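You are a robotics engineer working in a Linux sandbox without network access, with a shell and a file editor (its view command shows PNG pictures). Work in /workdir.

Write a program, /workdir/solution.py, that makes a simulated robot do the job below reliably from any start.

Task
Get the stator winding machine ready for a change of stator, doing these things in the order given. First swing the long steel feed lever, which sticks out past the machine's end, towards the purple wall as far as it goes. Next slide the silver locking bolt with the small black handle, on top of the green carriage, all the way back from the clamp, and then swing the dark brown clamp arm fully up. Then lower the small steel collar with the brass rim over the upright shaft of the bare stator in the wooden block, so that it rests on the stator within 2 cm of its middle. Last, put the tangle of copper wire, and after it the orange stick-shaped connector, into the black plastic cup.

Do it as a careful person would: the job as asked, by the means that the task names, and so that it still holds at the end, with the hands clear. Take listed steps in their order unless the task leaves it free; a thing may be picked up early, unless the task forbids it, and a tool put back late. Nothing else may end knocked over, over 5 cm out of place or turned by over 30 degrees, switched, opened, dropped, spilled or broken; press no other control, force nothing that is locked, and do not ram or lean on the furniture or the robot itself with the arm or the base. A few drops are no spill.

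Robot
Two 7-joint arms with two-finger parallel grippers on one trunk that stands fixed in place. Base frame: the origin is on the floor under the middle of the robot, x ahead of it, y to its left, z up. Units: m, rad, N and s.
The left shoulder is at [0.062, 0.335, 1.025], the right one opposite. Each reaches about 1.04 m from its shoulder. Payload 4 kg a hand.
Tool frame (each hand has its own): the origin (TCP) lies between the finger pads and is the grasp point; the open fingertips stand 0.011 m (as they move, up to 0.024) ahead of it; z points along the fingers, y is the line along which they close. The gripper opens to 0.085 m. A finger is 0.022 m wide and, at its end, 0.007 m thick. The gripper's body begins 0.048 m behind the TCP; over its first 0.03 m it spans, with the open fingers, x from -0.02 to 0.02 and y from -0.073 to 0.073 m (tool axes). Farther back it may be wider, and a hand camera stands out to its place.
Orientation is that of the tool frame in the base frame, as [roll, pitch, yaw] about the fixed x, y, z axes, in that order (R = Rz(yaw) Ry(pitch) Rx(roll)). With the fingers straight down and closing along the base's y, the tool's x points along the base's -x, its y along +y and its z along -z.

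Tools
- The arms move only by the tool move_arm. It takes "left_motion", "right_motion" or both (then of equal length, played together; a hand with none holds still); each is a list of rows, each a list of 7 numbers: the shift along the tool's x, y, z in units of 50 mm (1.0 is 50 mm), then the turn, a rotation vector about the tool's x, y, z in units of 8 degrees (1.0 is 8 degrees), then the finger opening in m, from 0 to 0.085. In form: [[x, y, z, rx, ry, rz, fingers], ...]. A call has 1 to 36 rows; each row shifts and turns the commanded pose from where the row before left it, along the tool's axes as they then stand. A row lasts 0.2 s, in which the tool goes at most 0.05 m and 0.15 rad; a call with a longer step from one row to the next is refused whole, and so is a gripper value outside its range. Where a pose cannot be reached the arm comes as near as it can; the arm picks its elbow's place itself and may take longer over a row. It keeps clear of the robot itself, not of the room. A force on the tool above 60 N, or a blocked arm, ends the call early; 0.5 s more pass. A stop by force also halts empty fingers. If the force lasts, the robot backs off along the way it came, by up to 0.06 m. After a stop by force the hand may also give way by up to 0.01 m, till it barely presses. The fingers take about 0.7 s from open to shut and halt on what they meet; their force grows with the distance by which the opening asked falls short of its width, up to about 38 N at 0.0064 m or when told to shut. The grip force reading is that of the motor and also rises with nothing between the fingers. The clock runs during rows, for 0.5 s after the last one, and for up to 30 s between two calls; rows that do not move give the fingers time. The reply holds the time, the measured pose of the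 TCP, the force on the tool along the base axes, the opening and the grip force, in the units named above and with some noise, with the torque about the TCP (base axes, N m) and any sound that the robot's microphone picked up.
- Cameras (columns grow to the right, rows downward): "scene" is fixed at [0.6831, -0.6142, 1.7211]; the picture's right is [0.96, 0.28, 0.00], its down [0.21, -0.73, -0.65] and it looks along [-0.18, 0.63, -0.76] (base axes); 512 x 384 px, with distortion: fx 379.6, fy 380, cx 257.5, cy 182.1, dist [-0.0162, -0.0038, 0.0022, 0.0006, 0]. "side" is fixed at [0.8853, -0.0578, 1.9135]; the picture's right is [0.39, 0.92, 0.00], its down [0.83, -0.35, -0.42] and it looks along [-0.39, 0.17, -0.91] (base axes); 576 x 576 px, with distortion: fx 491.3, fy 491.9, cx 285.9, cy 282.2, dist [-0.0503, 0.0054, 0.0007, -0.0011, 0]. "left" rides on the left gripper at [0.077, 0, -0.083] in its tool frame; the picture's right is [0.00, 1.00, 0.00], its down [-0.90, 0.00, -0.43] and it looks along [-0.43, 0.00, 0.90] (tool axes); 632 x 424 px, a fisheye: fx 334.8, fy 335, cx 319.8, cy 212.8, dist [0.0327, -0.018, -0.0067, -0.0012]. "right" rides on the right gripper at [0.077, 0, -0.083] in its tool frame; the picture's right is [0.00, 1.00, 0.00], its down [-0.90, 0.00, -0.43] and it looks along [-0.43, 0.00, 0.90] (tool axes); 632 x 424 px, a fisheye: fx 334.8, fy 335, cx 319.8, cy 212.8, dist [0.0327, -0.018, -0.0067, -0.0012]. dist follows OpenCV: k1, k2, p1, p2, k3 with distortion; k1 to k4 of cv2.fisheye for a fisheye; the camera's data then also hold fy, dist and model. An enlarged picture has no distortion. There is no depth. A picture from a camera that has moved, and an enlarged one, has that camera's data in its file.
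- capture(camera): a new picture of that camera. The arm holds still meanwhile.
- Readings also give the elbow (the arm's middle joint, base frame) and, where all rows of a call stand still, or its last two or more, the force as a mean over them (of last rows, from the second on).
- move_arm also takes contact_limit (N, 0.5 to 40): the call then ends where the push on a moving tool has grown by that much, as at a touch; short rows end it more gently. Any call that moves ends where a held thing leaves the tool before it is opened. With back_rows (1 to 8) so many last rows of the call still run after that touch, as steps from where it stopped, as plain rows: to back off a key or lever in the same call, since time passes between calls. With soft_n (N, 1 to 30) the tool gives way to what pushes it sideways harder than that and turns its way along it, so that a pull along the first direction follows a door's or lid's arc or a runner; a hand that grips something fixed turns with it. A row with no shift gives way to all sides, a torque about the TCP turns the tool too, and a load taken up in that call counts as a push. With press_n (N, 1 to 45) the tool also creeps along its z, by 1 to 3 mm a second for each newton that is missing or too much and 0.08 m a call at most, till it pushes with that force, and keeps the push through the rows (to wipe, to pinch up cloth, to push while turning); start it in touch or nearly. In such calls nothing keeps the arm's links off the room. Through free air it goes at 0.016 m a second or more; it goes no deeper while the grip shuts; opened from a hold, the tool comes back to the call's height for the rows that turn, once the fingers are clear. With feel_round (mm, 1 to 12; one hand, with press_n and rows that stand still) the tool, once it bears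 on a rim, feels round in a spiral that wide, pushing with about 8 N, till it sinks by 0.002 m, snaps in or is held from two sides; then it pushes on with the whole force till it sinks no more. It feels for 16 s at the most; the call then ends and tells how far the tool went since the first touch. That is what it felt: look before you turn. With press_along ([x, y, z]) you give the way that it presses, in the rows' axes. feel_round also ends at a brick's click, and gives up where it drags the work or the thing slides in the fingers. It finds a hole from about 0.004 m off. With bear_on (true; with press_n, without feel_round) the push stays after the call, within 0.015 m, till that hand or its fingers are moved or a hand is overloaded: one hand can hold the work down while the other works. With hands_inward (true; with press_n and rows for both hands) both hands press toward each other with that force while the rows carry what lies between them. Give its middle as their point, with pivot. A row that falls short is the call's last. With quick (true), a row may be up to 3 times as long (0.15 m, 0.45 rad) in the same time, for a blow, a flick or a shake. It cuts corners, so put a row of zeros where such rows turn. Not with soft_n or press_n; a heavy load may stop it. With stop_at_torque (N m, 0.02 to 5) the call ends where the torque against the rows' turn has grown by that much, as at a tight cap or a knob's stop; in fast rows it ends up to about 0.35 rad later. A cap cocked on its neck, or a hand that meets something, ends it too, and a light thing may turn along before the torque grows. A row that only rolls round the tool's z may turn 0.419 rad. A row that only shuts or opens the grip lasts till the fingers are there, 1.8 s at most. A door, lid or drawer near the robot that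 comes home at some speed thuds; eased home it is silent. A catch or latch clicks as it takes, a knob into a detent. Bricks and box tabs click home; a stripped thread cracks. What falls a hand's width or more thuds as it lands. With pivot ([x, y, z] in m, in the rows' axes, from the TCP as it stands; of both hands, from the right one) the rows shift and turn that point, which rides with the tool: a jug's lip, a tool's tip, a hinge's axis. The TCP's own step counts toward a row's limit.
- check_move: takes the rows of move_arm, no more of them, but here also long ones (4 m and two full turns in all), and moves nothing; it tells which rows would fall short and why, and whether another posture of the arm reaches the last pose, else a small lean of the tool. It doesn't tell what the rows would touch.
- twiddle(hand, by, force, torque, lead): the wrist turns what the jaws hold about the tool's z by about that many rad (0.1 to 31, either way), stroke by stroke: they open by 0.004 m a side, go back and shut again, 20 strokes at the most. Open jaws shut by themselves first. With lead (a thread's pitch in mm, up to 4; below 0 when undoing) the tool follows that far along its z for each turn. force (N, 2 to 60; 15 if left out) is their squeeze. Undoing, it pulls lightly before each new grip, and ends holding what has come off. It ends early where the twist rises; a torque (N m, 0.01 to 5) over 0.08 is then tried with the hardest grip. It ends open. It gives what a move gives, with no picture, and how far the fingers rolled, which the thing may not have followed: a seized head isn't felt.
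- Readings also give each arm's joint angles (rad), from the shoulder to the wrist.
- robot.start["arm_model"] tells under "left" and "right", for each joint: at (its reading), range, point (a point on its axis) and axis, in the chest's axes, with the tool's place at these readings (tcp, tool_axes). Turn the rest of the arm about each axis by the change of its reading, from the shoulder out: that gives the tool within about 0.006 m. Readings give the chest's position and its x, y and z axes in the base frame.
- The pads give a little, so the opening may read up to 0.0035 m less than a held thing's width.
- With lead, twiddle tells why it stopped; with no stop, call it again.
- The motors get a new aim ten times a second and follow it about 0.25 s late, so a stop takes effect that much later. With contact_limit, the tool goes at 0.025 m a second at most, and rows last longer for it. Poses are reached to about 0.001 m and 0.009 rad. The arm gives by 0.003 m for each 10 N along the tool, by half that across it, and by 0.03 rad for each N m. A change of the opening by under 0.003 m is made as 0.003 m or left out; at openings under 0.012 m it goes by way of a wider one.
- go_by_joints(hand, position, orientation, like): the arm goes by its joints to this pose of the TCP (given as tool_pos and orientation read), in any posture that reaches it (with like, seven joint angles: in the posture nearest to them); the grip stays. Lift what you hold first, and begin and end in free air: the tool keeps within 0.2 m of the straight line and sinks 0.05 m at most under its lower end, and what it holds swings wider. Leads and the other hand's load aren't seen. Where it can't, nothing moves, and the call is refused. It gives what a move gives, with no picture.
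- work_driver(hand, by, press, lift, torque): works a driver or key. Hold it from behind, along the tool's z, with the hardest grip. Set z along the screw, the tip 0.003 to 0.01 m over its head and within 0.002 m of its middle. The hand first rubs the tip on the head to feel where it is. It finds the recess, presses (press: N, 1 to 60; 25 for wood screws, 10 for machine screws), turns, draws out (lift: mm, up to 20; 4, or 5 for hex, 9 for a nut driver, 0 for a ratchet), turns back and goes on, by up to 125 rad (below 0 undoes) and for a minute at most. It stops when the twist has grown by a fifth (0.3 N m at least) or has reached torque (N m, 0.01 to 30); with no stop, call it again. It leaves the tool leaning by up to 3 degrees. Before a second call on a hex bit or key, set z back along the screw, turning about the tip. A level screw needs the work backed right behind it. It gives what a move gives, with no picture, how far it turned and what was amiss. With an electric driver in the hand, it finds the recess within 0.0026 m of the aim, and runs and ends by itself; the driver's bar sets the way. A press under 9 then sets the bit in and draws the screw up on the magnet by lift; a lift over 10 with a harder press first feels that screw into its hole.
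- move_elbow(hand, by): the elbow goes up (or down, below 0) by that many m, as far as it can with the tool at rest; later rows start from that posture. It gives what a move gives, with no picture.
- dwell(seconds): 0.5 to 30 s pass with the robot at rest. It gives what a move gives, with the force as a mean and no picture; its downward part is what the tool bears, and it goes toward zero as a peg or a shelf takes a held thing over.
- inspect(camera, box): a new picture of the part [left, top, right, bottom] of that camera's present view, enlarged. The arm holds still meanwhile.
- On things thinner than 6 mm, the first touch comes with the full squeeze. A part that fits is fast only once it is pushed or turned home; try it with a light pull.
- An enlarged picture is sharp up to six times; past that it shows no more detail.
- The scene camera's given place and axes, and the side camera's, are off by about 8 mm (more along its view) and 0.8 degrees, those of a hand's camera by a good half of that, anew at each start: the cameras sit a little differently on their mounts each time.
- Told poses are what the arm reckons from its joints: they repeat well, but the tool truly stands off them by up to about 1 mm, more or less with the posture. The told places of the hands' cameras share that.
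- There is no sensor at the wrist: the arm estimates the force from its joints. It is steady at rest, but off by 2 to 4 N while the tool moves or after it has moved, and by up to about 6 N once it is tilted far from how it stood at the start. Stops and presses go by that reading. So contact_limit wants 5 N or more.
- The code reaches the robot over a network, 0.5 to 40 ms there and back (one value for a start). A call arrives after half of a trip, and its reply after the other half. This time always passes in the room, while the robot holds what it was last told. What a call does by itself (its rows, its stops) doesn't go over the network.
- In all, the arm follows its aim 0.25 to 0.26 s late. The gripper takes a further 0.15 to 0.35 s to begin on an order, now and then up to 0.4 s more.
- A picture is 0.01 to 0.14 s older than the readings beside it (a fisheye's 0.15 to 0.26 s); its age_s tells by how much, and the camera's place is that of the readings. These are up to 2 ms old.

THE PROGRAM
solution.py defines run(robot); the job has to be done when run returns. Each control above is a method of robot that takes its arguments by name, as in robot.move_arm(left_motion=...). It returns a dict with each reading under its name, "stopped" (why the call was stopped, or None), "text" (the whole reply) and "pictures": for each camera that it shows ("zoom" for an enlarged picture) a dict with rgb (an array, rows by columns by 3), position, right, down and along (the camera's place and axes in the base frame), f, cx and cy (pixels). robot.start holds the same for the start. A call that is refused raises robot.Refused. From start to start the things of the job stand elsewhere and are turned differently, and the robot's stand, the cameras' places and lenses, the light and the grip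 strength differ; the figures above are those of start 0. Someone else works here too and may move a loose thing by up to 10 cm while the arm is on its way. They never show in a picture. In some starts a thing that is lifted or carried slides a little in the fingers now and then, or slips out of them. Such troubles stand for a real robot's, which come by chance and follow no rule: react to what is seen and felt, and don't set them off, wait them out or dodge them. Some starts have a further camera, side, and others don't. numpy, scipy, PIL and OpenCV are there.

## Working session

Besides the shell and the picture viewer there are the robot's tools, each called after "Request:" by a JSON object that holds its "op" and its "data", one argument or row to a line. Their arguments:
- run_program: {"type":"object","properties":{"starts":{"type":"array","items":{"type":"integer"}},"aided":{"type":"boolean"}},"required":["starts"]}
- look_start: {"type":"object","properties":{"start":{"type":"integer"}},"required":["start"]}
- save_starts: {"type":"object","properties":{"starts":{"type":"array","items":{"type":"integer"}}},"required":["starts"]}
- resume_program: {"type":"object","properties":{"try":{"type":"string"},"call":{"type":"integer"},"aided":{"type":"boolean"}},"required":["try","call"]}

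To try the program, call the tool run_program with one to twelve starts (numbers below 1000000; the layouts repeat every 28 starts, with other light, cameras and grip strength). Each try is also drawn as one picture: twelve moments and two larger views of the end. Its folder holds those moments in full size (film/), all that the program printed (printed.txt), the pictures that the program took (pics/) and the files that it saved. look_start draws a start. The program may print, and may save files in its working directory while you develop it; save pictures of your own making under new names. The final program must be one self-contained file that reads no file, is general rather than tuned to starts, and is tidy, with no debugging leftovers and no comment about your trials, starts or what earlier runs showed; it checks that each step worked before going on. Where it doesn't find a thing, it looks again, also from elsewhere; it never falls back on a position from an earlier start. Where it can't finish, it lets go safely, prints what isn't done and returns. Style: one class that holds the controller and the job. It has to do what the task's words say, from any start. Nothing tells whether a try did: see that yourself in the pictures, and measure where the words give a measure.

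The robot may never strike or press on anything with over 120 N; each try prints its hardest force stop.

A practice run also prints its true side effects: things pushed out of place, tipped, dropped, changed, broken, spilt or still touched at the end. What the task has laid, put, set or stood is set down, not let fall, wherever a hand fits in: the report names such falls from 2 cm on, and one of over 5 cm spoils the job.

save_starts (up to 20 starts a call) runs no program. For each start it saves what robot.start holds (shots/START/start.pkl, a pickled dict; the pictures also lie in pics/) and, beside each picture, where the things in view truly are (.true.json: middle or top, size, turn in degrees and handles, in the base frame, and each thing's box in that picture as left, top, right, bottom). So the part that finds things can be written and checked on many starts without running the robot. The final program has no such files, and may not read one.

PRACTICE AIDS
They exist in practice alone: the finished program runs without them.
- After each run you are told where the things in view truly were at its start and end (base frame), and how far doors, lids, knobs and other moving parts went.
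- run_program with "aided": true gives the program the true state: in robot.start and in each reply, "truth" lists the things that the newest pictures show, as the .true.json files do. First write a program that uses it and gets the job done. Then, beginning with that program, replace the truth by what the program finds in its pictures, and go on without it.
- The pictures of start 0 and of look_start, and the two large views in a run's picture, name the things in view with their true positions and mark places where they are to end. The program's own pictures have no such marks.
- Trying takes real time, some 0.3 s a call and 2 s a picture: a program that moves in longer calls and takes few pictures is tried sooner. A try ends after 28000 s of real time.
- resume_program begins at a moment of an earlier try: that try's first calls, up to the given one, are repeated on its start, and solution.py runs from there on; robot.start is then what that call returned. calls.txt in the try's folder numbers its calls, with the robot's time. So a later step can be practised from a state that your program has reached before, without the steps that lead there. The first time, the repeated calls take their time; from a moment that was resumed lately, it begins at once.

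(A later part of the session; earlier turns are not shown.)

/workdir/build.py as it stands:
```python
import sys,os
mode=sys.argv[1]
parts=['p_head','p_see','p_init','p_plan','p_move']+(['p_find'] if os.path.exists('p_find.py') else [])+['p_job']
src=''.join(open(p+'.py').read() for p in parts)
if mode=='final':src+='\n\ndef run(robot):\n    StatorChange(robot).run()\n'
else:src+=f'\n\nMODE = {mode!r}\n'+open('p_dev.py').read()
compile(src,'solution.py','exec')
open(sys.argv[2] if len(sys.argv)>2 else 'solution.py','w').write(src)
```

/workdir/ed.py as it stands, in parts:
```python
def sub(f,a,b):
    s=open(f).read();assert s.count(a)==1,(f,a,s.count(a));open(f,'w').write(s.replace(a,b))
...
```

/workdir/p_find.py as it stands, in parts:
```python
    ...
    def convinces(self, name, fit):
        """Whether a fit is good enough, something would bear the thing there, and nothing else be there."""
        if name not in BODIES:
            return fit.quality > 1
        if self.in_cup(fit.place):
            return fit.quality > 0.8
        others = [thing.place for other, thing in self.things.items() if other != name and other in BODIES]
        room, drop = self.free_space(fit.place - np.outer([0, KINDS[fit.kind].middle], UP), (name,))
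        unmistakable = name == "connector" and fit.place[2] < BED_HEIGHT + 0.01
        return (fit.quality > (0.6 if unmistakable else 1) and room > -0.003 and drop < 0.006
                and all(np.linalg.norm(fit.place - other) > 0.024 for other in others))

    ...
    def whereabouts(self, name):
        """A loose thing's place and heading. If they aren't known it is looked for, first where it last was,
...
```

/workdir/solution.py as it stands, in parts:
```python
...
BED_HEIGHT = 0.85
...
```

```bash
cd /workdir && cat p_job.py p_dev.py
```

```text
    # ----- The machine's handles -----

    def operate(self, name, work):
        """Work a moving part of the machine until it is seen at its far stop."""
        part = PARTS[name]
        for attempt in range(6):
            self.get_ready(part.hand)
            work(attempt)
            self.look_at_part(name)
            if getattr(self.machine, name) > part.stop - part.slack:
                setattr(self.machine, name, part.stop)
                return
        raise RuntimeError(f"the {name} doesn't go to its stop")

    def straddle(self, hand, name, pose, back, width):
        """Put the fingers round a handle, coming from some way back; tells whether they feel it."""
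        if not self.travel(hand, shifted(pose, back), (name,)):
            return False
        self.fingers(hand, width + 0.024)
        return self.move(hand, [pose], contact_limit=12) and abs(self.fingers(hand, 0) - width) < 0.004

    def leave(self, hand, opening, back):
        """Open the fingers and draw the hand back."""
        self.fingers(hand, opening)
        self.aim[hand] = self.measured(hand)
        self.move(hand, [shifted(self.aim[hand], back)])

    def push_handle(self, hand, name, way, back, width, limit):
        """Push a handle, which lies loosely between the fingers, along a way to its stop."""
        if self.straddle(hand, name, way[0], back, width):
            self.fingers(hand, width + 0.005)
            self.move(hand, way[1:], pushing=True, contact_limit=limit)
            setattr(self.machine, name, PARTS[name].stop)
        self.leave(hand, width + 0.028, back)

    def swing_lever(self, attempt):
        angles = np.linspace(self.machine.lever, LEVER_OUT + 0.05, 16)
        way = pose_of(self.to_base(LEVER_GRIP * level(angles) + (LEVER_HEIGHT + 0.008) * UP),
                      self.machine.axes @ leaning(angles - np.pi, 0.0))
        self.push_handle("right", "lever", way, 0.07 * UP, LEVER_WIDTH, min(20 + 6 * attempt, 38))

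    def slide_bolt(self, attempt):
        views = self.look_at_part("bolt")
        self.fit_machine(views, bed_shape() + lever_shape(self.machine.lever) + bolt_shape(self.machine.bolt)
                         + clamp_shape(self.machine.clamp), 0)
        axes = self.machine.axes @ leaning(-np.pi / 2, 0.96)
        slides = np.array([self.machine.bolt, BOLT_TRAVEL + 0.012])
        way = pose_of(self.to_base(BOLT_PEG + [0, 0.011, 0.013] - slides[:, None] * [1, 0, 0]), axes)
        self.push_handle("left", "bolt", way, -0.055 * axes[:, 2], 0.01, min(20 + 6 * attempt, 38))

    def raise_clamp(self, attempt):
        """Swing the clamp up by its peg. Its catch can be too stiff for the stretched arm: then a short flick frees it."""
        caught = self.machine.clamp < CLAMP_DOWN + 0.15
        angles = np.linspace(CLAMP_DOWN if caught else self.machine.clamp, CLAMP_UP + 0.18, 24)
        rolls = np.maximum(angles - CLAMP_CATCH, CLAMP_DOWN) - np.pi / 2
        axes = self.machine.axes @ turn(rolls[:, None] * [0, -1, 0]) @ leaning(-np.pi / 2, np.pi / 2)
        bulge = 1 + np.interp(angles - CLAMP_DOWN, (0, CLAMP_CATCH, 2 * CLAMP_CATCH), (0, 0.06, 0))
        way = pose_of(self.to_base(CLAMP_HINGE + bulge[:, None] * (clamp_peg(angles) - CLAMP_HINGE)), axes)
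        aloof, back = self.to_base([0.22, 0.33, 0.33]), 0.06 * self.machine.axes[:, 1]
        self.travel("left", pose_of(aloof, self.machine.axes @ leaning(-np.pi / 2, 0.96)))
        self.change_posture("left", pose_of(aloof, axes[0]), ELBOW_OUT)
        if caught and attempt:
            if self.straddle("left", "clamp", way[0], back, PEG_WIDTH):
                self.fingers("left", 0.036)
                low, high = (pose_of(way[0, :3] + self.machine.axes @ [-0.15 * rise, 0, rise],
                                     self.machine.axes @ turn([0, -CLAMP_DOWN, 0])
                                     @ leaning(-np.pi / 2, np.pi / 2 + 1.5 * rise, -np.pi / 2))
                             for rise in (-0.01, min(0.05 + 0.01 * attempt, 0.08)))
                self.move("left", [low])
                self.move("left", [high], step=0.12, quick=True)
            self.leave("left", 0.04, back)
        else:
            self.push_handle("left", "clamp", way, back, PEG_WIDTH, 38)
        self.move("left", [pose_of(aloof, axes_of(self.aim["left"]))])
        self.change_posture("left", self.rest_pose("left"), ELBOW_UP)

    # ----- The loose things -----

    def watch(self, name, plan):
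        """Look from a plan's way whether the thing is still in place, and set the way right by a little."""
        planned, view = self.things[name].place, self.snap(plan.hand)
        if (plan.act == "push" or self.grip[plan.hand] < 0.015 or unit(view.place - planned)[2] < 0.55
                or not self.in_sight(view.place[None], self.body_of(name)[:, :3]).all()):
            return True
        if not self.confirm(view, name):
            return False
        change = self.things[name].place - planned
        way = shifted(plan.way, change)
        if (np.linalg.norm(change) > 0.005
                or self.clearance(way, plan.opening, (name,)).min() < min(plan.gap, 0.002) - 0.002):
            return False
        plan.way = way
        return True

    def grasp(self, name, plan):
        """Shut the fingers on a thing; if they don't feel it they open again."""
        width = self.fingers(plan.hand, 0)
        if 0.6 * BODIES[self.things[name].kind].width < width < plan.opening - 0.003:
            self.held = self.hold_on(name, plan.hand, self.measured(plan.hand), width)
            self.held.way = plan.way
        else:
            self.fingers(plan.hand, plan.opening)

    def slide(self, plan):
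        """Pinch a thing or bear on it, draw it over the bed and let go."""
        hand = plan.hand
        if not plan.opening:
            self.move(hand, [shifted(self.aim[hand], -0.006 * UP)], contact_limit=6)
            self.move(hand, [shifted(self.aim[hand], -0.0015 * UP)], pushing=True)
        start = self.aim[hand]
        if not plan.opening or self.fingers(hand, 0) > 0.002:
            self.move(hand, [shifted(start, plan.pull)], step=0.004, contact_limit=15)
        self.fingers(hand, plan.opening)
        plan.way = shifted(plan.way, (self.aim[hand] - start)[:3])

    def take(self, name):
        """Try once to take a thing, or to move it to where it can be taken; tells whether it is in the hand."""
        plan = self.plan_take(name)
        if not plan:
            self.forget(name)
            return False
        hand = plan.hand
        self.get_ready(hand)
        self.fingers(hand, max(plan.opening + 0.004, 0.028))
        self.shunned.append(plan.way[-5])
        if not (self.travel(hand, plan.way[-1], (name,)) and self.watch(name, plan)):
            return False
        self.fingers(hand, plan.opening)
        if self.move(hand, plan.way[-2:-4:-1], contact_limit=10) and self.watch(name, plan):
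            self.move(hand, plan.way[-4::-1], contact_limit=10)
            arrived = np.linalg.norm(self.aim[hand][:3] - plan.way[0, :3]) < 0.6 * KINDS[self.things[name].kind].middle
            if arrived and plan.act == "lift":
                self.grasp(name, plan)
            elif arrived and plan.act == "slide":
                self.slide(plan)
            self.forget(name)
            self.lost_at[name] = self.lost_at[name] + arrived * plan.pull
        self.back_out(hand, plan.way)
        return bool(self.held) and self.holding()

    def holding(self):
        """Whether the thing is still in the hand; if it isn't, the hand opens and the thing counts as lost there."""
        hand = self.held.hand
        self.state = self.robot.dwell(seconds=0.5)
        if self.state[f"{hand}_opening"] > 0.5 * self.held.width:
            return True
        self.lost_at[self.held.name], self.held = self.measured(hand)[:3], None
        self.fingers(hand, 0.05)
        return False

    def let_go(self, opening, way):
        """Open the hand that holds a thing, note the thing as lying there, and go along a way."""
        held, pose = self.held, self.measured(self.held.hand)
        self.fingers(held.hand, opening)
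        self.held = None
        self.things[held.name] = SimpleNamespace(kind=held.kind, place=pose[:3] + axes_of(pose) @ held.centre, heading=pose[5])
        self.move(held.hand, way)

    def put_back(self):
        """Set the held thing down where it was taken or, if there is no way there, right under the hand."""
        held, way = self.held, self.held.way
        if not self.travel(held.hand, way[-1]):
            pose = self.aim[held.hand]
            way = shifted(pose, np.outer([way[0, 2] - pose[2], 0], UP))
        self.move(held.hand, way[-2::-1], contact_limit=8)
        self.let_go(held.width + 0.011, way[1:])
        self.forget(held.name)

    def sight_shaft(self, poses):
        """From two poses by the shaft, measure the shaft's top and the collar in the hand.
        Returns the pose that sets the collar on the shaft's top, or None if that isn't seen."""
        held, expected = self.held, self.things["stator"].place + SHAFT_TOP * UP
        views = [self.snap(held.hand) for pose in poses if self.travel(held.hand, pose)]
        if len(views) < 2:
            return None
        top, quality = self.fit_rings(views, shaft_shape(), expected, [0.001] * 3)
        if quality < 0.35:
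            self.forget("stator")
            return None
        seeming = (top[2] - expected[2]) * UP
        offsets = [self.fit_rings([view], held_collar_shape(), view.tool[:3] + axes_of(view.tool) @ held.centre + seeming,
                                  [0.001, 0.001, 0])[0] - view.tool[:3] for view in views]
        return np.append(top + COLLAR_HEIGHT / 2 * UP - np.mean(offsets, 0), views[0].tool[3:])

    def thread_collar(self, onto):
        """Tap the collar on the shaft's top, at the likeliest places first, until it passes over it."""
        hand, hover = self.held.hand, 0.006
        spots = grid(*[np.arange(-0.004, 0.0041, 0.0002)] * 2, (0,))
        fits = np.linalg.norm(spots[:, None] - spots, axis=-1) < COLLAR_PLAY
        chance = (1 + ((spots - 0.0004 * level(onto[5])) ** 2).sum(1) / 0.0008 ** 2) ** -2
        for _ in range(40):
            aim = shifted(onto, spots[np.argmax(fits @ chance)])
            self.move(hand, [shifted(aim, hover * UP)] * 2)
            self.move(hand, [shifted(aim, -0.016 * UP)], step=0.003, contact_limit=7)
            miss = self.measured(hand)[:3] - onto[:3]
            if self.state[f"{hand}_opening"] < 0.5 * self.held.width or miss[2] < -0.011:
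                return self.holding()
            chance[np.linalg.norm((spots - miss)[:, :2], axis=1) < COLLAR_PLAY] *= 0.25
            hover = miss[2] + 0.005
            self.move(hand, [shifted(self.aim[hand], 0.005 * UP)])
        return False

    def seat_collar(self):
        """Try once to bring the held collar down the shaft; tells whether it was left resting there."""
        hand, depth = self.held.hand, SHAFT_TOP - HUB_TOP
        plan = self.plan_seat(self.held)
        onto = self.sight_shaft(plan.way[-2:]) if plan else None
        if not self.holding() or onto is None:
            return False
        self.move(hand, [shifted(onto, 0.02 * UP)])
        if self.thread_collar(onto):
            for limit in (8, 14, 20):
                self.move(hand, [shifted(self.aim[hand], (onto[2] - depth - 0.008 - self.aim[hand][2]) * UP)],
                          contact_limit=limit)
                if self.aim[hand][2] < onto[2] - depth + 0.012:
                    self.let_go(0.045, [shifted(self.aim[hand], (depth + 0.02) * UP)])
                    return True
        self.move(hand, [shifted(self.aim[hand], (onto[2] + 0.02 - self.aim[hand][2]) * UP)], step=0.015)
        return False

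    def collar_is_on(self):
        """Whether the collar is seen round the foot of the shaft."""
        seat = self.things["stator"].place + (HUB_TOP + COLLAR_HEIGHT / 2) * UP
        for hand in HANDS:
            views = self.look(hand, seat + 0.01 * UP, 2, (0.2, 0.24))
            if self.fit_rings(views, collar_shape("brown"), seat, [0.001, 0.001, 0])[1] > 0.15:
                return True
        return False

    def stand_collar(self):
        """Stand the collar, which was picked up from its side, on the bed."""
        plan = self.plan_drop(self.held)
        if plan:
            self.held.way = np.vstack([shifted(plan.way[0], -0.02 * UP), plan.way])
        self.put_back()

    def fit_collar(self):
        self.shunned = []
        for _ in range(14):
            self.whereabouts("stator")
            self.whereabouts("collar")
            if not self.take("collar"):
                continue
            if self.held.kind == "fallen collar":
                self.stand_collar()
                continue
            self.seat_collar()
            if self.held:
                self.put_back()
            elif self.collar_is_on():
                return
            self.things.pop("collar", None)
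        raise RuntimeError("the collar doesn't go onto the shaft")

    def lay_in_cup(self):
        """Try once to lay the held thing in the cup, and look where it then is."""
        hand, name = self.held.hand, self.held.name
        for _ in range(4):
            if "cup" not in self.things and not self.find([self.snap(hand)], "cup", (0.0,)):
                break
            cup = self.things["cup"].place
            plan = self.plan_drop(self.held)
            arrived = plan and self.travel(hand, plan.way[-1])
            if not self.holding():
                return
            if arrived and self.confirm(self.snap(hand), "cup") and np.linalg.norm(self.things["cup"].place - cup) < 0.003:
                way = shifted(plan.way, self.things["cup"].place - cup)
                self.move(hand, way[-2::-1], contact_limit=8)
                if not self.holding():
                    self.move(hand, way[1:])
                    return
                if self.aim[hand][2] < way[0, 2] + 0.015:
                    self.let_go(plan.opening, way[1:])
                    self.forget(name)
                    self.find(self.look(hand, cup + 0.015 * UP, 2, (0.2, 0.24)), name, IN_CUP)
                    return
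                self.move(hand, way[-1:])
        self.put_back()

    def put_in_cup(self, name):
        self.shunned = []
        for _ in range(14):
            self.whereabouts("cup")
            if self.in_cup(self.whereabouts(name).place):
                return
            if self.take(name):
                self.lay_in_cup()
        raise RuntimeError(f"the {name} doesn't get into the cup")

    # ----- The job -----

    def run(self):
        steps = [("find the machine", self.survey),
                 ("swing the feed lever", lambda: self.operate("lever", self.swing_lever)),
                 ("slide the locking bolt back", lambda: self.operate("bolt", self.slide_bolt)),
                 ("swing the clamp arm up", lambda: self.operate("clamp", self.raise_clamp)),
                 ("find the loose things", lambda: self.take_stock(THINGS)),
                 ("lower the collar onto the stator", self.fit_collar),
                 ("put the wire in the cup", lambda: self.put_in_cup("wire")),
                 ("put the connector in the cup", lambda: self.put_in_cup("connector"))]
        try:
            while steps:
                steps[0][1]()
                del steps[0]
        except (RuntimeError, self.robot.Refused) as trouble:
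            print(f"Stopped: {trouble}. Not done: {'; '.join(words for words, _ in steps)}.")
            if self.held:
                self.put_back()
        for hand in HANDS:
            self.rest(hand)


import pickle, traceback, time, sys
import builtins
LOG = open('log.txt', 'w')
def log(*a): builtins.print(*a, file=LOG, flush=True)
def print(*a): log(*a); builtins.print(*a)
np.set_printoptions(suppress=True, precision=4, linewidth=200)
KEY = {'stator': 'wooden stator stand', 'cup': 'fan canopy', 'collar': 'shaft spacer collar', 'wire': 'copper wire wad', 'connector': 'orange lead connector'}


class Spy:
    def __init__(s, robot):
        s._r = robot; s.start = robot.start; s.Refused = robot.Refused; s.truth = {}; s.last = None; s.n = 0
        s.note(robot.start.get('truth'))
    def note(s, t):
        if isinstance(t, dict): t = t.get('things')
        s.last = t
        for x in t or []: s.truth[x['name']] = x
    def __getattr__(s, name):
        def call(**kw):
            try: r = getattr(s._r, name)(**kw)
            except s.Refused as e: log('REFUSED', name, e); raise
            s.n += 1
            if name == 'capture': s.note(r.get('truth'))
            if name in ('move_arm', 'go_by_joints'):
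                h = kw.get('hand') or ('left' if 'left_motion' in kw else 'right')
                odd = [k for k in r if ' ' in k and 'joint' not in k and 'chest' not in k and 'mean force' not in k and 'stop' not in k]
                log(f"  [{s.n}] t{r['time_s']:.0f} {h[0]} n{len(kw.get(h + '_motion', []))} {r[h + '_tool_pos']} F{r[h + '_ft_force']} o{r[h + '_opening']} g{r[h + '_gripper_force']} q{np.round(r[h + '_joint angles'], 1).tolist()}",
                      str(r['stopped'] or '')[:75], r.get('heard') or '', odd or '')
            elif r.get('heard'): log(f"  [{s.n}] {name}", r.get('heard'))
            return r
        return call


def brief(x):
    if isinstance(x, SimpleNamespace):
        if hasattr(x, 'cost'): return f"<{x.hand} {np.round(x.way[0], 3).tolist()} o{x.opening:.3f} gap{x.gap * 1e3:.1f} c{x.cost * 1e3:.1f} {x.act} {x.pull}>"
        if hasattr(x, 'quality'): return f"<{x.kind[:1]}{x.place} h{np.degrees(x.heading):.0f} q{x.quality:.2f}>"
    if isinstance(x, tuple): return ' '.join(map(brief, x))
    if isinstance(x, float): return f'{x:.4f}'
    if isinstance(x, np.ndarray) and x.ndim > 1: return 'ok'
    return str(x)


class Dev(StatorChange):
    views = []
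    def snap(self, hand):
        v = super().snap(hand); self.views.append(v)
        f = sys._getframe(1); tags = []
        while f and len(tags) < 4:
            if f.f_code.co_name[0] != '<' and f.f_code.co_name != 'traced': tags.append(f.f_code.co_name + (':' + f.f_locals['name'] if isinstance(f.f_locals.get('name'), str) else ''))
            f = f.f_back
        v.hand = hand; v.tag = tags; v.truth = self.robot.last; v.call = self.robot.n; v.held = self.held.name if self.held else None
        log(f"  [{self.robot.n}] snap {len(self.views) - 1} {hand} {tags[:3]}")
        return v
    def told(self, name):
        t = self.robot.truth.get(KEY.get(name)) or self.robot.truth.get({'lever': 'feed lever', 'bolt': 'clamp locking bolt', 'clamp': 'shaft clamp'}.get(name))
        if not t: return ''
        if name not in KEY: return f"TRUE {t['now']}"
        e = f" err{((self.things[name].place - t['centre']) * 1000).round(1)}" if name in self.things else ''
        return f"TRUE {t['centre']} yaw{t['yaw']} tilt{t['tilt']}{e}"
    def dump(self):
        pickle.dump(dict(views=[{k: x for k, x in vars(v).items() if k not in ('rgb', 'features', 'tints')} for v in self.views], mount=self.mount, machine=vars(self.machine),
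                         start={k: x for k, x in self.robot.start.items() if k != 'pictures'}), open('meta.pkl', 'wb'))


def trace(fn):
    def traced(self, *a, **kw):
        r = getattr(StatorChange, fn)(self, *a, **kw)
        name = next((x for x in a if isinstance(x, str) and x not in HANDS), '')
        if fn == 'fit_thing' and len(a[0]) > 1: return r
        log('*', fn, name, brief(r), brief(self.things.get(name, '')) if fn == 'find' else '', self.told(name) if fn in ('find', 'confirm', 'read_part') else '',
            (self.machine.origin, np.degrees(bearing(self.machine.axes[:, 0])).round(2)) if 'machine' in fn else '')
        return r
    setattr(Dev, fn, traced)
for fn in 'guess_machine fit_machine read_part find confirm fit_thing fit_rings plan_take watch slide grasp take holding sight_shaft thread_collar seat_collar collar_is_on put_back straddle'.split(): trace(fn)


def run(robot):
    job = Dev(Spy(robot))
    t = time.process_time()
    try:
        job.run()
    except Exception:
        print(traceback.format_exc())
    log('cpu', time.process_time() - t)
    job.dump()
```

```bash
cd /workdir && cat ed.py && python3 - <<'E'
from ed import *
sub('p_find.py','''        unmistakable = name == "connector" and fit.place[2] < BED_HEIGHT + 0.01
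        return (fit.quality > (0.6 if unmistakable else 1) and room > -0.003 and drop < 0.006
''','''        half_hidden = (name == "connector" and fit.place[2] < BED_HEIGHT + 0.01
                       and np.linalg.norm((fit.place - self.lost_at.get(name, np.inf))[:2]) < 0.12)
        return (fit.quality > (0.6 if half_hidden else 1) and room > -0.003 and drop < 0.006
''')
sub('p_job.py','''        self.shunned = []
        for _ in range(14):
            self.whereabouts("cup")''','''        self.shunned = []
        for _ in range(20):
            self.whereabouts("cup")''')
E
python3 build.py final && python3 -m pyflakes solution.py 2>&1 | head; awk 'length>120' solution.py | wc -l; wc solution.py
```

```text
def sub(f,a,b):
    s=open(f).read();assert s.count(a)==1,(f,a,s.count(a));open(f,'w').write(s.replace(a,b))
def cut(f,a,z,b):
    """replace from a up to (not including) z"""
    s=open(f).read();assert s.count(a)==1,(f,a,s.count(a));i=s.index(a);j=s.index(z,i+1) if z else len(s);open(f,'w').write(s[:i]+b+s[j:])
python3.13: No module named pyflakes
20
 1617  9965 86412 solution.py
```

Request:
{"op": "run_program", "data": {
  "starts": [92,93,94,95,96,97,98,99,100,101,102,103]
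}}

```text
start 92: the program ran to its end; ended at 362 s after 174 calls; force stops 0; side effects: none; picture: runs/048_start92/film.png
truly, at the start (base frame, m): feed lever middle [0.565, -0.142, 0.932], turned to 56.0 degrees (shut 0.0, open 56.0); clamp locking bolt middle [0.841, 0.195, 1.04], slid to 0.055 (shut 0.0, open 0.055); shaft clamp middle [0.879, 0.243, 1.025], turned to -0.0 degrees (shut 0.0, open 115.0); shaft spacer collar middle [0.683, 0.088, 0.865], turned -45.0 degrees; bare stator middle [0.531, -0.008, 0.981], turned -45.0 degrees; copper wire wad middle [0.67, 0.244, 0.855], turned -167.0 degrees; canopy black top [0.619, 0.116, 0.854], turned -45.0 degrees; orange lead connector middle [0.573, -0.132, 0.856], turned -45.0 degrees; wooden stator stand middle [0.531, -0.008, 0.9], turned 45.0 degrees; fan canopy middle [0.619, 0.116, 0.87], turned -45.0 degrees
truly, at the end (base frame, m): feed lever middle [0.638, -0.229, 0.932], turned to -0.0 degrees (shut 0.0, open 56.0); clamp locking bolt middle [0.753, 0.106, 1.04], slid to 0.0 (shut 0.0, open 0.055); shaft clamp middle [0.793, 0.157, 1.045], turned to 115.0 degrees (shut 0.0, open 115.0); shaft spacer collar middle [0.531, -0.008, 0.993], turned -11.0 degrees; bare stator middle [0.531, -0.008, 0.981], turned -45.0 degrees; copper wire wad middle [0.623, 0.117, 0.859], turned 165.0 degrees; canopy black top [0.619, 0.116, 0.854], turned -45.0 degrees; orange lead connector middle [0.62, 0.114, 0.871], turned -62.0 degrees
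truly, parts that move: feed lever turns from 0 (shut) to 56 (open) degrees: 56 at the start, -0 to 56 on the way, -0 at the end; clamp locking bolt slides from 0 (shut) to 55 (open) mm: 55 at the start, -0 to 55 on the way, 0 at the end; shaft clamp turns from 0 (shut) to 115 (open) degrees: -0 at the start, -0 to 115 on the way, 115 at the end; stator slide slides from 0 (shut) to 70 (open) mm: 70 at the start, -0 to 70 on the way, -0 at the end; winding flyer turns from 0 (shut) to 360 (open) degrees: 0 at the start, 0 to 0 on the way, 0 at the end

start 93: the program ran to its end; ended at 2386 s after 967 calls; force stops 0; side effects: stator tipped; stator stand tipped; shaft collar tipped; stator on the floor; stator stand on the floor; shaft collar on the floor; picture: runs/048_start93/film.png
truly, at the start (base frame, m): feed lever middle [0.6, -0.107, 0.932], turned to 56.0 degrees (shut 0.0, open 56.0); clamp locking bolt middle [0.876, 0.23, 1.04], slid to 0.055 (shut 0.0, open 0.055); shaft clamp middle [0.914, 0.279, 1.025], turned to -0.0 degrees (shut 0.0, open 115.0); shaft spacer collar middle [0.73, 0.165, 0.865], turned -45.0 degrees; bare stator middle [0.578, 0.07, 0.981], turned -45.0 degrees; copper wire wad middle [0.72, 0.282, 0.855], turned -45.0 degrees; canopy black top [0.667, 0.193, 0.854], turned -45.0 degrees; orange lead connector middle [0.609, -0.096, 0.856], turned -45.0 degrees; wooden stator stand middle [0.578, 0.07, 0.9], turned 45.0 degrees
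truly, at the end (base frame, m): feed lever middle [0.673, -0.193, 0.932], turned to -0.0 degrees (shut 0.0, open 56.0); clamp locking bolt middle [0.788, 0.142, 1.04], slid to 0.0 (shut 0.0, open 0.055); shaft clamp middle [0.828, 0.193, 1.045], turned to 115.0 degrees (shut 0.0, open 115.0); shaft spacer collar middle [0.361, 0.51, 0.019], turned 125.0 degrees; bare stator middle [0.398, 0.492, 0.051], turned 97.0 degrees; copper wire wad middle [0.914, 1.029, 0.005], turned 81.0 degrees; canopy black top [0.353, 0.657, 0.004], turned 148.0 degrees; orange lead connector middle [0.671, -0.069, 0.856], turned -45.0 degrees
truly, parts that move: feed lever turns from 0 (shut) to 56 (open) degrees: 56 at the start, -0 to 56 on the way, -0 at the end; clamp locking bolt slides from 0 (shut) to 55 (open) mm: 55 at the start, -0 to 55 on the way, 0 at the end; shaft clamp turns from 0 (shut) to 115 (open) degrees: -0 at the start, -0 to 115 on the way, 115 at the end; stator slide slides from 0 (shut) to 70 (open) mm: 70 at the start, -0 to 70 on the way, -0 at the end; winding flyer turns from 0 (shut) to 360 (open) degrees: 0 at the start, 0 to 0 on the way, 0 at the end; green inch button slides from 0 (shut) to 4 (open) mm: -0 at the start, -0 to -0 on the way, -0 at the end
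Stopped: the connector doesn't get into the cup. Not done: put the connector in the cup.

start 94: the program ran to its end; ended at 421 s after 210 calls; force stops 0; side effects: none; picture: runs/048_start94/film.png
truly, at the start (base frame, m): feed lever middle [0.635, -0.142, 0.932], turned to 56.0 degrees (shut 0.0, open 56.0); clamp locking bolt middle [0.912, 0.195, 1.04], slid to 0.055 (shut 0.0, open 0.055); shaft clamp middle [0.949, 0.243, 1.025], turned to -0.0 degrees (shut 0.0, open 115.0); shaft spacer collar middle [0.751, 0.082, 0.865], turned -24.0 degrees; bare stator middle [0.612, 0.033, 0.981], turned -45.0 degrees; copper wire wad middle [0.754, 0.245, 0.855], turned -45.0 degrees; canopy black top [0.701, 0.157, 0.854], turned -45.0 degrees; orange lead connector middle [0.644, -0.132, 0.856], turned -45.0 degrees; wooden stator stand middle [0.612, 0.033, 0.9], turned 45.0 degrees; fan canopy middle [0.701, 0.157, 0.87], turned -45.0 degrees
truly, at the end (base frame, m): feed lever middle [0.709, -0.228, 0.932], turned to 0.0 degrees (shut 0.0, open 56.0); clamp locking bolt middle [0.823, 0.107, 1.04], slid to 0.0 (shut 0.0, open 0.055); shaft clamp middle [0.864, 0.158, 1.045], turned to 115.0 degrees (shut 0.0, open 115.0); shaft spacer collar middle [0.612, 0.033, 0.993], turned 22.0 degrees; bare stator middle [0.612, 0.033, 0.981], turned -45.0 degrees; copper wire wad middle [0.7, 0.156, 0.86], turned -22.0 degrees; canopy black top [0.701, 0.157, 0.854], turned -45.0 degrees; orange lead connector middle [0.701, 0.164, 0.872], turned -50.0 degrees
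truly, parts that move: feed lever turns from 0 (shut) to 56 (open) degrees: 56 at the start, -0 to 56 on the way, 0 at the end; clamp locking bolt slides from 0 (shut) to 55 (open) mm: 55 at the start, -0 to 55 on the way, 0 at the end; shaft clamp turns from 0 (shut) to 115 (open) degrees: -0 at the start, -0 to 115 on the way, 115 at the end; stator slide slides from 0 (shut) to 70 (open) mm: 70 at the start, -0 to 70 on the way, 0 at the end; winding flyer turns from 0 (shut) to 360 (open) degrees: 0 at the start, 0 to 0 on the way, 0 at the end; green inch button slides from 0 (shut) to 4 (open) mm: -0 at the start, -0 to -0 on the way, -0 at the end

start 95: the program ran to its end; ended at 433 s after 212 calls; force stops 0; side effects: none; picture: runs/048_start95/film.png
truly, at the start (base frame, m): feed lever middle [0.529, -0.178, 0.932], turned to 56.0 degrees (shut 0.0, open 56.0); clamp locking bolt middle [0.806, 0.159, 1.04], slid to 0.055 (shut 0.0, open 0.055); shaft clamp middle [0.843, 0.208, 1.025], turned to -0.0 degrees (shut 0.0, open 115.0); shaft spacer collar middle [0.665, 0.099, 0.865], turned -45.0 degrees; bare stator middle [0.513, 0.004, 0.981], turned -45.0 degrees; copper wire wad middle [0.653, 0.214, 0.855], turned -45.0 degrees; canopy black top [0.601, 0.127, 0.854], turned -45.0 degrees; orange lead connector middle [0.538, -0.167, 0.856], turned -45.0 degrees; wooden stator stand middle [0.513, 0.004, 0.9], turned 45.0 degrees; fan canopy middle [0.601, 0.127, 0.87], turned -45.0 degrees
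truly, at the end (base frame, m): feed lever middle [0.603, -0.264, 0.932], turned to -0.0 degrees (shut 0.0, open 56.0); clamp locking bolt middle [0.717, 0.071, 1.04], slid to 0.0 (shut 0.0, open 0.055); shaft clamp middle [0.758, 0.122, 1.045], turned to 115.0 degrees (shut 0.0, open 115.0); shaft spacer collar middle [0.512, 0.004, 0.993], turned 15.0 degrees; bare stator middle [0.513, 0.004, 0.981], turned -45.0 degrees; copper wire wad middle [0.599, 0.127, 0.859], turned -9.0 degrees; canopy black top [0.601, 0.127, 0.854], turned -45.0 degrees; orange lead connector middle [0.602, 0.129, 0.871], turned -51.0 degrees
truly, parts that move: feed lever turns from 0 (shut) to 56 (open) degrees: 56 at the start, -0 to 56 on the way, -0 at the end; clamp locking bolt slides from 0 (shut) to 55 (open) mm: 55 at the start, -0 to 55 on the way, 0 at the end; shaft clamp turns from 0 (shut) to 115 (open) degrees: -0 at the start, -0 to 115 on the way, 115 at the end; stator slide slides from 0 (shut) to 70 (open) mm: 70 at the start, -0 to 70 on the way, -0 at the end; winding flyer turns from 0 (shut) to 360 (open) degrees: 0 at the start, 0 to 0 on the way, 0 at the end; green inch button slides from 0 (shut) to 4 (open) mm: -0 at the start, -0 to -0 on the way, -0 at the end

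start 96: the program ran to its end; ended at 982 s after 420 calls; force stops 0; side effects: shaft collar tipped; shaft collar was dropped, not set down; shaft spacer collar was let fall 5 cm into its place; picture: runs/048_start96/film.png
truly, at the start (base frame, m): feed lever middle [0.529, -0.107, 0.932], turned to 56.0 degrees (shut 0.0, open 56.0); clamp locking bolt middle [0.806, 0.23, 1.04], slid to 0.055 (shut 0.0, open 0.055); shaft clamp middle [0.843, 0.278, 1.025], turned to -0.0 degrees (shut 0.0, open 115.0); shaft spacer collar middle [0.66, 0.165, 0.865], turned -45.0 degrees; bare stator middle [0.508, 0.069, 0.981], turned -45.0 degrees; copper wire wad middle [0.643, 0.266, 0.855], turned 153.0 degrees; canopy black top [0.596, 0.193, 0.854], turned -45.0 degrees; orange lead connector middle [0.538, -0.097, 0.856], turned -45.0 degrees; wooden stator stand middle [0.508, 0.069, 0.9], turned 45.0 degrees; fan canopy middle [0.596, 0.193, 0.87], turned -45.0 degrees
truly, at the end (base frame, m): feed lever middle [0.603, -0.193, 0.932], turned to 0.0 degrees (shut 0.0, open 56.0); clamp locking bolt middle [0.717, 0.142, 1.04], slid to 0.0 (shut 0.0, open 0.055); shaft clamp middle [0.758, 0.193, 1.045], turned to 115.0 degrees (shut 0.0, open 115.0); shaft spacer collar middle [0.637, 0.147, 0.864], turned 65.0 degrees; bare stator middle [0.508, 0.069, 0.981], turned -45.0 degrees; copper wire wad middle [0.643, 0.266, 0.855], turned 153.0 degrees; canopy black top [0.601, 0.195, 0.854], turned -32.0 degrees; orange lead connector middle [0.538, -0.097, 0.856], turned -45.0 degrees
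truly, parts that move: feed lever turns from 0 (shut) to 56 (open) degrees: 56 at the start, -0 to 56 on the way, 0 at the end; clamp locking bolt slides from 0 (shut) to 55 (open) mm: 55 at the start, -0 to 55 on the way, 0 at the end; shaft clamp turns from 0 (shut) to 115 (open) degrees: -0 at the start, -0 to 115 on the way, 115 at the end; stator slide slides from 0 (shut) to 70 (open) mm: 70 at the start, -0 to 70 on the way, 0 at the end; winding flyer turns from 0 (shut) to 360 (open) degrees: 0 at the start, 0 to 0 on the way, 0 at the end
Stopped: the collar doesn't go onto the shaft. Not done: lower the collar onto the stator; put the wire in the cup; put the connector in the cup.

start 97: the program ran to its end; ended at 988 s after 373 calls; force stops 0; side effects: shaft collar was dropped, not set down; shaft spacer collar was let fall 7 cm into its place; picture: runs/048_start97/film.png
truly, at the start (base frame, m): feed lever middle [0.565, -0.142, 0.932], turned to 56.0 degrees (shut 0.0, open 56.0); clamp locking bolt middle [0.841, 0.195, 1.04], slid to 0.055 (shut 0.0, open 0.055); shaft clamp middle [0.879, 0.243, 1.025], turned to -0.0 degrees (shut 0.0, open 115.0); shaft spacer collar middle [0.675, 0.077, 0.865], turned 44.0 degrees; bare stator middle [0.542, 0.033, 0.981], turned -45.0 degrees; copper wire wad middle [0.683, 0.245, 0.855], turned -45.0 degrees; canopy black top [0.63, 0.157, 0.854], turned -45.0 degrees; orange lead connector middle [0.573, -0.132, 0.856], turned -45.0 degrees; wooden stator stand middle [0.542, 0.033, 0.9], turned 45.0 degrees; fan canopy middle [0.63, 0.157, 0.87], turned -45.0 degrees
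truly, at the end (base frame, m): feed lever middle [0.638, -0.228, 0.932], turned to -0.0 degrees (shut 0.0, open 56.0); clamp locking bolt middle [0.752, 0.107, 1.04], slid to 0.0 (shut 0.0, open 0.055); shaft clamp middle [0.793, 0.158, 1.045], turned to 115.0 degrees (shut 0.0, open 115.0); shaft spacer collar middle [0.751, 0.042, 0.865], turned 44.0 degrees; bare stator middle [0.542, 0.033, 0.981], turned -45.0 degrees; copper wire wad middle [0.683, 0.245, 0.855], turned -45.0 degrees; canopy black top [0.626, 0.16, 0.854], turned -46.0 degrees; orange lead connector middle [0.573, -0.132, 0.856], turned -45.0 degrees
truly, parts that move: feed lever turns from 0 (shut) to 56 (open) degrees: 56 at the start, -0 to 56 on the way, -0 at the end; clamp locking bolt slides from 0 (shut) to 55 (open) mm: 55 at the start, -0 to 55 on the way, 0 at the end; shaft clamp turns from 0 (shut) to 115 (open) degrees: -0 at the start, -0 to 115 on the way, 115 at the end; stator slide slides from 0 (shut) to 70 (open) mm: 70 at the start, -0 to 70 on the way, -0 at the end; winding flyer turns from 0 (shut) to 360 (open) degrees: 0 at the start, 0 to 0 on the way, 0 at the end
Stopped: the collar doesn't go onto the shaft. Not done: lower the collar onto the stator; put the wire in the cup; put the connector in the cup.

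start 98: the program ran to its end; ended at 386 s after 208 calls; force stops 0; side effects: none; picture: runs/048_start98/film.png
truly, at the start (base frame, m): feed lever middle [0.529, -0.107, 0.932], turned to 56.0 degrees (shut 0.0, open 56.0); clamp locking bolt middle [0.806, 0.23, 1.04], slid to 0.055 (shut 0.0, open 0.055); shaft clamp middle [0.843, 0.278, 1.025], turned to -0.0 degrees (shut 0.0, open 115.0); shaft spacer collar middle [0.653, 0.158, 0.865], turned -45.0 degrees; bare stator middle [0.501, 0.063, 0.981], turned -45.0 degrees; copper wire wad middle [0.643, 0.275, 0.855], turned -45.0 degrees; canopy black top [0.59, 0.187, 0.854], turned -45.0 degrees; orange lead connector middle [0.538, -0.097, 0.856], turned -45.0 degrees; wooden stator stand middle [0.501, 0.063, 0.9], turned 45.0 degrees; fan canopy middle [0.59, 0.187, 0.87], turned -45.0 degrees
truly, at the end (base frame, m): feed lever middle [0.603, -0.193, 0.932], turned to -0.0 degrees (shut 0.0, open 56.0); clamp locking bolt middle [0.717, 0.142, 1.04], slid to 0.0 (shut 0.0, open 0.055); shaft clamp middle [0.758, 0.193, 1.045], turned to 115.0 degrees (shut 0.0, open 115.0); shaft spacer collar middle [0.501, 0.063, 0.993], turned -12.0 degrees; bare stator middle [0.501, 0.063, 0.981], turned -45.0 degrees; copper wire wad middle [0.589, 0.187, 0.859], turned -6.0 degrees; canopy black top [0.59, 0.187, 0.854], turned -45.0 degrees; orange lead connector middle [0.589, 0.187, 0.871], turned -43.0 degrees
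truly, parts that move: feed lever turns from 0 (shut) to 56 (open) degrees: 56 at the start, -0 to 56 on the way, -0 at the end; clamp locking bolt slides from 0 (shut) to 55 (open) mm: 55 at the start, -0 to 55 on the way, 0 at the end; shaft clamp turns from 0 (shut) to 115 (open) degrees: -0 at the start, -0 to 115 on the way, 115 at the end; stator slide slides from 0 (shut) to 70 (open) mm: 70 at the start, -0 to 70 on the way, -0 at the end; winding flyer turns from 0 (shut) to 360 (open) degrees: 0 at the start, 0 to 0 on the way, 0 at the end

start 99: the program ran to its end; ended at 366 s after 177 calls; force stops 0; side effects: none; picture: runs/048_start99/film.png
truly, at the start (base frame, m): feed lever middle [0.565, -0.071, 0.932], turned to 56.0 degrees (shut 0.0, open 56.0); clamp locking bolt middle [0.841, 0.266, 1.04], slid to 0.055 (shut 0.0, open 0.055); shaft clamp middle [0.879, 0.314, 1.025], turned to -0.0 degrees (shut 0.0, open 115.0); shaft spacer collar middle [0.694, 0.199, 0.865], turned -45.0 degrees; bare stator middle [0.542, 0.103, 0.981], turned -45.0 degrees; copper wire wad middle [0.679, 0.29, 0.855], turned -47.0 degrees; canopy black top [0.63, 0.227, 0.854], turned -45.0 degrees; orange lead connector middle [0.573, -0.061, 0.856], turned -45.0 degrees; wooden stator stand middle [0.542, 0.103, 0.9], turned 45.0 degrees; fan canopy middle [0.63, 0.227, 0.87], turned -45.0 degrees
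truly, at the end (base frame, m): feed lever middle [0.638, -0.158, 0.932], turned to -0.0 degrees (shut 0.0, open 56.0); clamp locking bolt middle [0.752, 0.177, 1.04], slid to 0.0 (shut 0.0, open 0.055); shaft clamp middle [0.793, 0.228, 1.045], turned to 115.0 degrees (shut 0.0, open 115.0); shaft spacer collar middle [0.541, 0.104, 0.993], turned -9.0 degrees; bare stator middle [0.542, 0.103, 0.981], turned -45.0 degrees; copper wire wad middle [0.63, 0.23, 0.859], turned -49.0 degrees; canopy black top [0.63, 0.227, 0.854], turned -45.0 degrees; orange lead connector middle [0.63, 0.229, 0.871], turned -129.0 degrees; fan canopy middle [0.63, 0.227, 0.87], turned -45.0 degrees
truly, parts that move: feed lever turns from 0 (shut) to 56 (open) degrees: 56 at the start, -0 to 56 on the way, -0 at the end; clamp locking bolt slides from 0 (shut) to 55 (open) mm: 55 at the start, -0 to 55 on the way, 0 at the end; shaft clamp turns from 0 (shut) to 115 (open) degrees: -0 at the start, -0 to 115 on the way, 115 at the end; stator slide slides from 0 (shut) to 70 (open) mm: 70 at the start, -0 to 70 on the way, -0 at the end; winding flyer turns from 0 (shut) to 360 (open) degrees: 0 at the start, 0 to 0 on the way, 0 at the end

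start 100: the program ran to its end; ended at 340 s after 171 calls; force stops 0; side effects: none; picture: runs/048_start100/film.png
truly, at the start (base frame, m): feed lever middle [0.6, -0.107, 0.932], turned to 56.0 degrees (shut 0.0, open 56.0); clamp locking bolt middle [0.876, 0.23, 1.04], slid to 0.055 (shut 0.0, open 0.055); shaft clamp middle [0.914, 0.279, 1.025], turned to -0.0 degrees (shut 0.0, open 115.0); shaft spacer collar middle [0.701, 0.11, 0.865], turned 46.0 degrees; bare stator middle [0.574, 0.065, 0.981], turned -45.0 degrees; copper wire wad middle [0.707, 0.258, 0.855], turned 48.0 degrees; canopy black top [0.662, 0.189, 0.854], turned -45.0 degrees; orange lead connector middle [0.609, -0.096, 0.856], turned -45.0 degrees; wooden stator stand middle [0.574, 0.065, 0.9], turned 45.0 degrees; fan canopy middle [0.662, 0.189, 0.87], turned -45.0 degrees
truly, at the end (base frame, m): feed lever middle [0.673, -0.193, 0.932], turned to -0.0 degrees (shut 0.0, open 56.0); clamp locking bolt middle [0.788, 0.142, 1.04], slid to 0.0 (shut 0.0, open 0.055); shaft clamp middle [0.828, 0.193, 1.045], turned to 115.0 degrees (shut 0.0, open 115.0); shaft spacer collar middle [0.574, 0.066, 0.993], turned 108.0 degrees; bare stator middle [0.574, 0.065, 0.981], turned -45.0 degrees; copper wire wad middle [0.661, 0.189, 0.859], turned -8.0 degrees; canopy black top [0.662, 0.189, 0.854], turned -45.0 degrees; orange lead connector middle [0.662, 0.188, 0.871], turned -133.0 degrees
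truly, parts that move: feed lever turns from 0 (shut) to 56 (open) degrees: 56 at the start, -0 to 56 on the way, -0 at the end; clamp locking bolt slides from 0 (shut) to 55 (open) mm: 55 at the start, -0 to 55 on the way, 0 at the end; shaft clamp turns from 0 (shut) to 115 (open) degrees: -0 at the start, -0 to 115 on the way, 115 at the end; stator slide slides from 0 (shut) to 70 (open) mm: 70 at the start, -0 to 70 on the way, -0 at the end; winding flyer turns from 0 (shut) to 360 (open) degrees: 0 at the start, 0 to 0 on the way, 0 at the end

start 101: the program ran to its end; ended at 438 s after 224 calls; force stops 0; side effects: none; picture: runs/048_start101/film.png
truly, at the start (base frame, m): feed lever middle [0.565, -0.213, 0.932], turned to 56.0 degrees (shut 0.0, open 56.0); clamp locking bolt middle [0.841, 0.124, 1.04], slid to 0.055 (shut 0.0, open 0.055); shaft clamp middle [0.879, 0.172, 1.025], turned to -0.0 degrees (shut 0.0, open 115.0); shaft spacer collar middle [0.684, 0.047, 0.865], turned -45.0 degrees; bare stator middle [0.532, -0.048, 0.981], turned -45.0 degrees; copper wire wad middle [0.673, 0.164, 0.855], turned -45.0 degrees; canopy black top [0.62, 0.076, 0.854], turned -45.0 degrees; orange lead connector middle [0.573, -0.203, 0.856], turned -45.0 degrees; wooden stator stand middle [0.532, -0.048, 0.9], turned 45.0 degrees
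truly, at the end (base frame, m): feed lever middle [0.638, -0.299, 0.932], turned to 0.0 degrees (shut 0.0, open 56.0); clamp locking bolt middle [0.753, 0.036, 1.04], slid to 0.0 (shut 0.0, open 0.055); shaft clamp middle [0.793, 0.087, 1.045], turned to 115.0 degrees (shut 0.0, open 115.0); shaft spacer collar middle [0.532, -0.048, 0.993], turned 46.0 degrees; bare stator middle [0.532, -0.048, 0.981], turned -45.0 degrees; copper wire wad middle [0.621, 0.078, 0.859], turned -10.0 degrees; canopy black top [0.62, 0.076, 0.854], turned -45.0 degrees; orange lead connector middle [0.624, 0.075, 0.871], turned -60.0 degrees
truly, parts that move: feed lever turns from 0 (shut) to 56 (open) degrees: 56 at the start, -0 to 56 on the way, 0 at the end; clamp locking bolt slides from 0 (shut) to 55 (open) mm: 55 at the start, -0 to 55 on the way, 0 at the end; shaft clamp turns from 0 (shut) to 115 (open) degrees: -0 at the start, -0 to 115 on the way, 115 at the end; stator slide slides from 0 (shut) to 70 (open) mm: 70 at the start, -0 to 70 on the way, 0 at the end; winding flyer turns from 0 (shut) to 360 (open) degrees: 0 at the start, 0 to 0 on the way, 0 at the end

start 102: the program ran to its end; ended at 368 s after 174 calls; force stops 0; side effects: none; picture: runs/048_start102/film.png
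truly, at the start (base frame, m): feed lever middle [0.494, -0.213, 0.932], turned to 56.0 degrees (shut 0.0, open 56.0); clamp locking bolt middle [0.77, 0.124, 1.04], slid to 0.055 (shut 0.0, open 0.055); shaft clamp middle [0.808, 0.172, 1.025], turned to -0.0 degrees (shut 0.0, open 115.0); shaft spacer collar middle [0.619, 0.053, 0.865], turned -45.0 degrees; bare stator middle [0.467, -0.042, 0.981], turned -45.0 degrees; copper wire wad middle [0.608, 0.17, 0.855], turned -45.0 degrees; canopy black top [0.555, 0.081, 0.854], turned -45.0 degrees; orange lead connector middle [0.503, -0.203, 0.856], turned -45.0 degrees; wooden stator stand middle [0.467, -0.042, 0.9], turned 45.0 degrees; fan canopy middle [0.555, 0.081, 0.87], turned -45.0 degrees
truly, at the end (base frame, m): feed lever middle [0.567, -0.299, 0.932], turned to -0.0 degrees (shut 0.0, open 56.0); clamp locking bolt middle [0.682, 0.036, 1.04], slid to 0.0 (shut 0.0, open 0.055); shaft clamp middle [0.722, 0.087, 1.045], turned to 115.0 degrees (shut 0.0, open 115.0); shaft spacer collar middle [0.467, -0.043, 0.993], turned 62.0 degrees; bare stator middle [0.467, -0.042, 0.981], turned -45.0 degrees; copper wire wad middle [0.557, 0.086, 0.859], turned -25.0 degrees; canopy black top [0.555, 0.081, 0.854], turned -45.0 degrees; orange lead connector middle [0.551, 0.079, 0.871], turned -51.0 degrees; sealed varnish bottle middle [0.783, -0.245, 0.985], turned -117.0 degrees
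truly, parts that move: feed lever turns from 0 (shut) to 56 (open) degrees: 56 at the start, -0 to 56 on the way, -0 at the end; clamp locking bolt slides from 0 (shut) to 55 (open) mm: 55 at the start, -0 to 55 on the way, 0 at the end; shaft clamp turns from 0 (shut) to 115 (open) degrees: -0 at the start, -0 to 115 on the way, 115 at the end; stator slide slides from 0 (shut) to 70 (open) mm: 70 at the start, -0 to 70 on the way, -0 at the end; winding flyer turns from 0 (shut) to 360 (open) degrees: 0 at the start, 0 to 0 on the way, 0 at the end

start 103: the program ran to its end; ended at 376 s after 187 calls; force stops 0; side effects: none; picture: runs/048_start103/film.png
truly, at the start (base frame, m): feed lever middle [0.529, -0.107, 0.932], turned to 56.0 degrees (shut 0.0, open 56.0); clamp locking bolt middle [0.806, 0.23, 1.04], slid to 0.055 (shut 0.0, open 0.055); shaft clamp middle [0.843, 0.278, 1.025], turned to -0.0 degrees (shut 0.0, open 115.0); shaft spacer collar middle [0.617, 0.122, 0.865], turned -45.0 degrees; bare stator middle [0.465, 0.026, 0.981], turned -45.0 degrees; copper wire wad middle [0.639, 0.234, 0.855], turned -106.0 degrees; canopy black top [0.553, 0.15, 0.854], turned -45.0 degrees; orange lead connector middle [0.538, -0.097, 0.856], turned -45.0 degrees; wooden stator stand middle [0.465, 0.026, 0.9], turned 45.0 degrees; fan canopy middle [0.553, 0.15, 0.87], turned -45.0 degrees
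truly, at the end (base frame, m): feed lever middle [0.603, -0.193, 0.932], turned to -0.0 degrees (shut 0.0, open 56.0); clamp locking bolt middle [0.717, 0.142, 1.04], slid to 0.0 (shut 0.0, open 0.055); shaft clamp middle [0.758, 0.193, 1.045], turned to 115.0 degrees (shut 0.0, open 115.0); shaft spacer collar middle [0.465, 0.026, 0.993], turned -60.0 degrees; bare stator middle [0.465, 0.026, 0.981], turned -45.0 degrees; copper wire wad middle [0.553, 0.148, 0.859], turned 148.0 degrees; canopy black top [0.553, 0.15, 0.854], turned -45.0 degrees; orange lead connector middle [0.55, 0.148, 0.871], turned -134.0 degrees
truly, parts that move: feed lever turns from 0 (shut) to 56 (open) degrees: 56 at the start, -0 to 56 on the way, -0 at the end; clamp locking bolt slides from 0 (shut) to 55 (open) mm: 55 at the start, -0 to 55 on the way, 0 at the end; shaft clamp turns from 0 (shut) to 115 (open) degrees: -0 at the start, -0 to 115 on the way, 115 at the end; stator slide slides from 0 (shut) to 70 (open) mm: 70 at the start, -0 to 70 on the way, -0 at the end; winding flyer turns from 0 (shut) to 360 (open) degrees: 0 at the start, 0 to 0 on the way, 0 at the end
```

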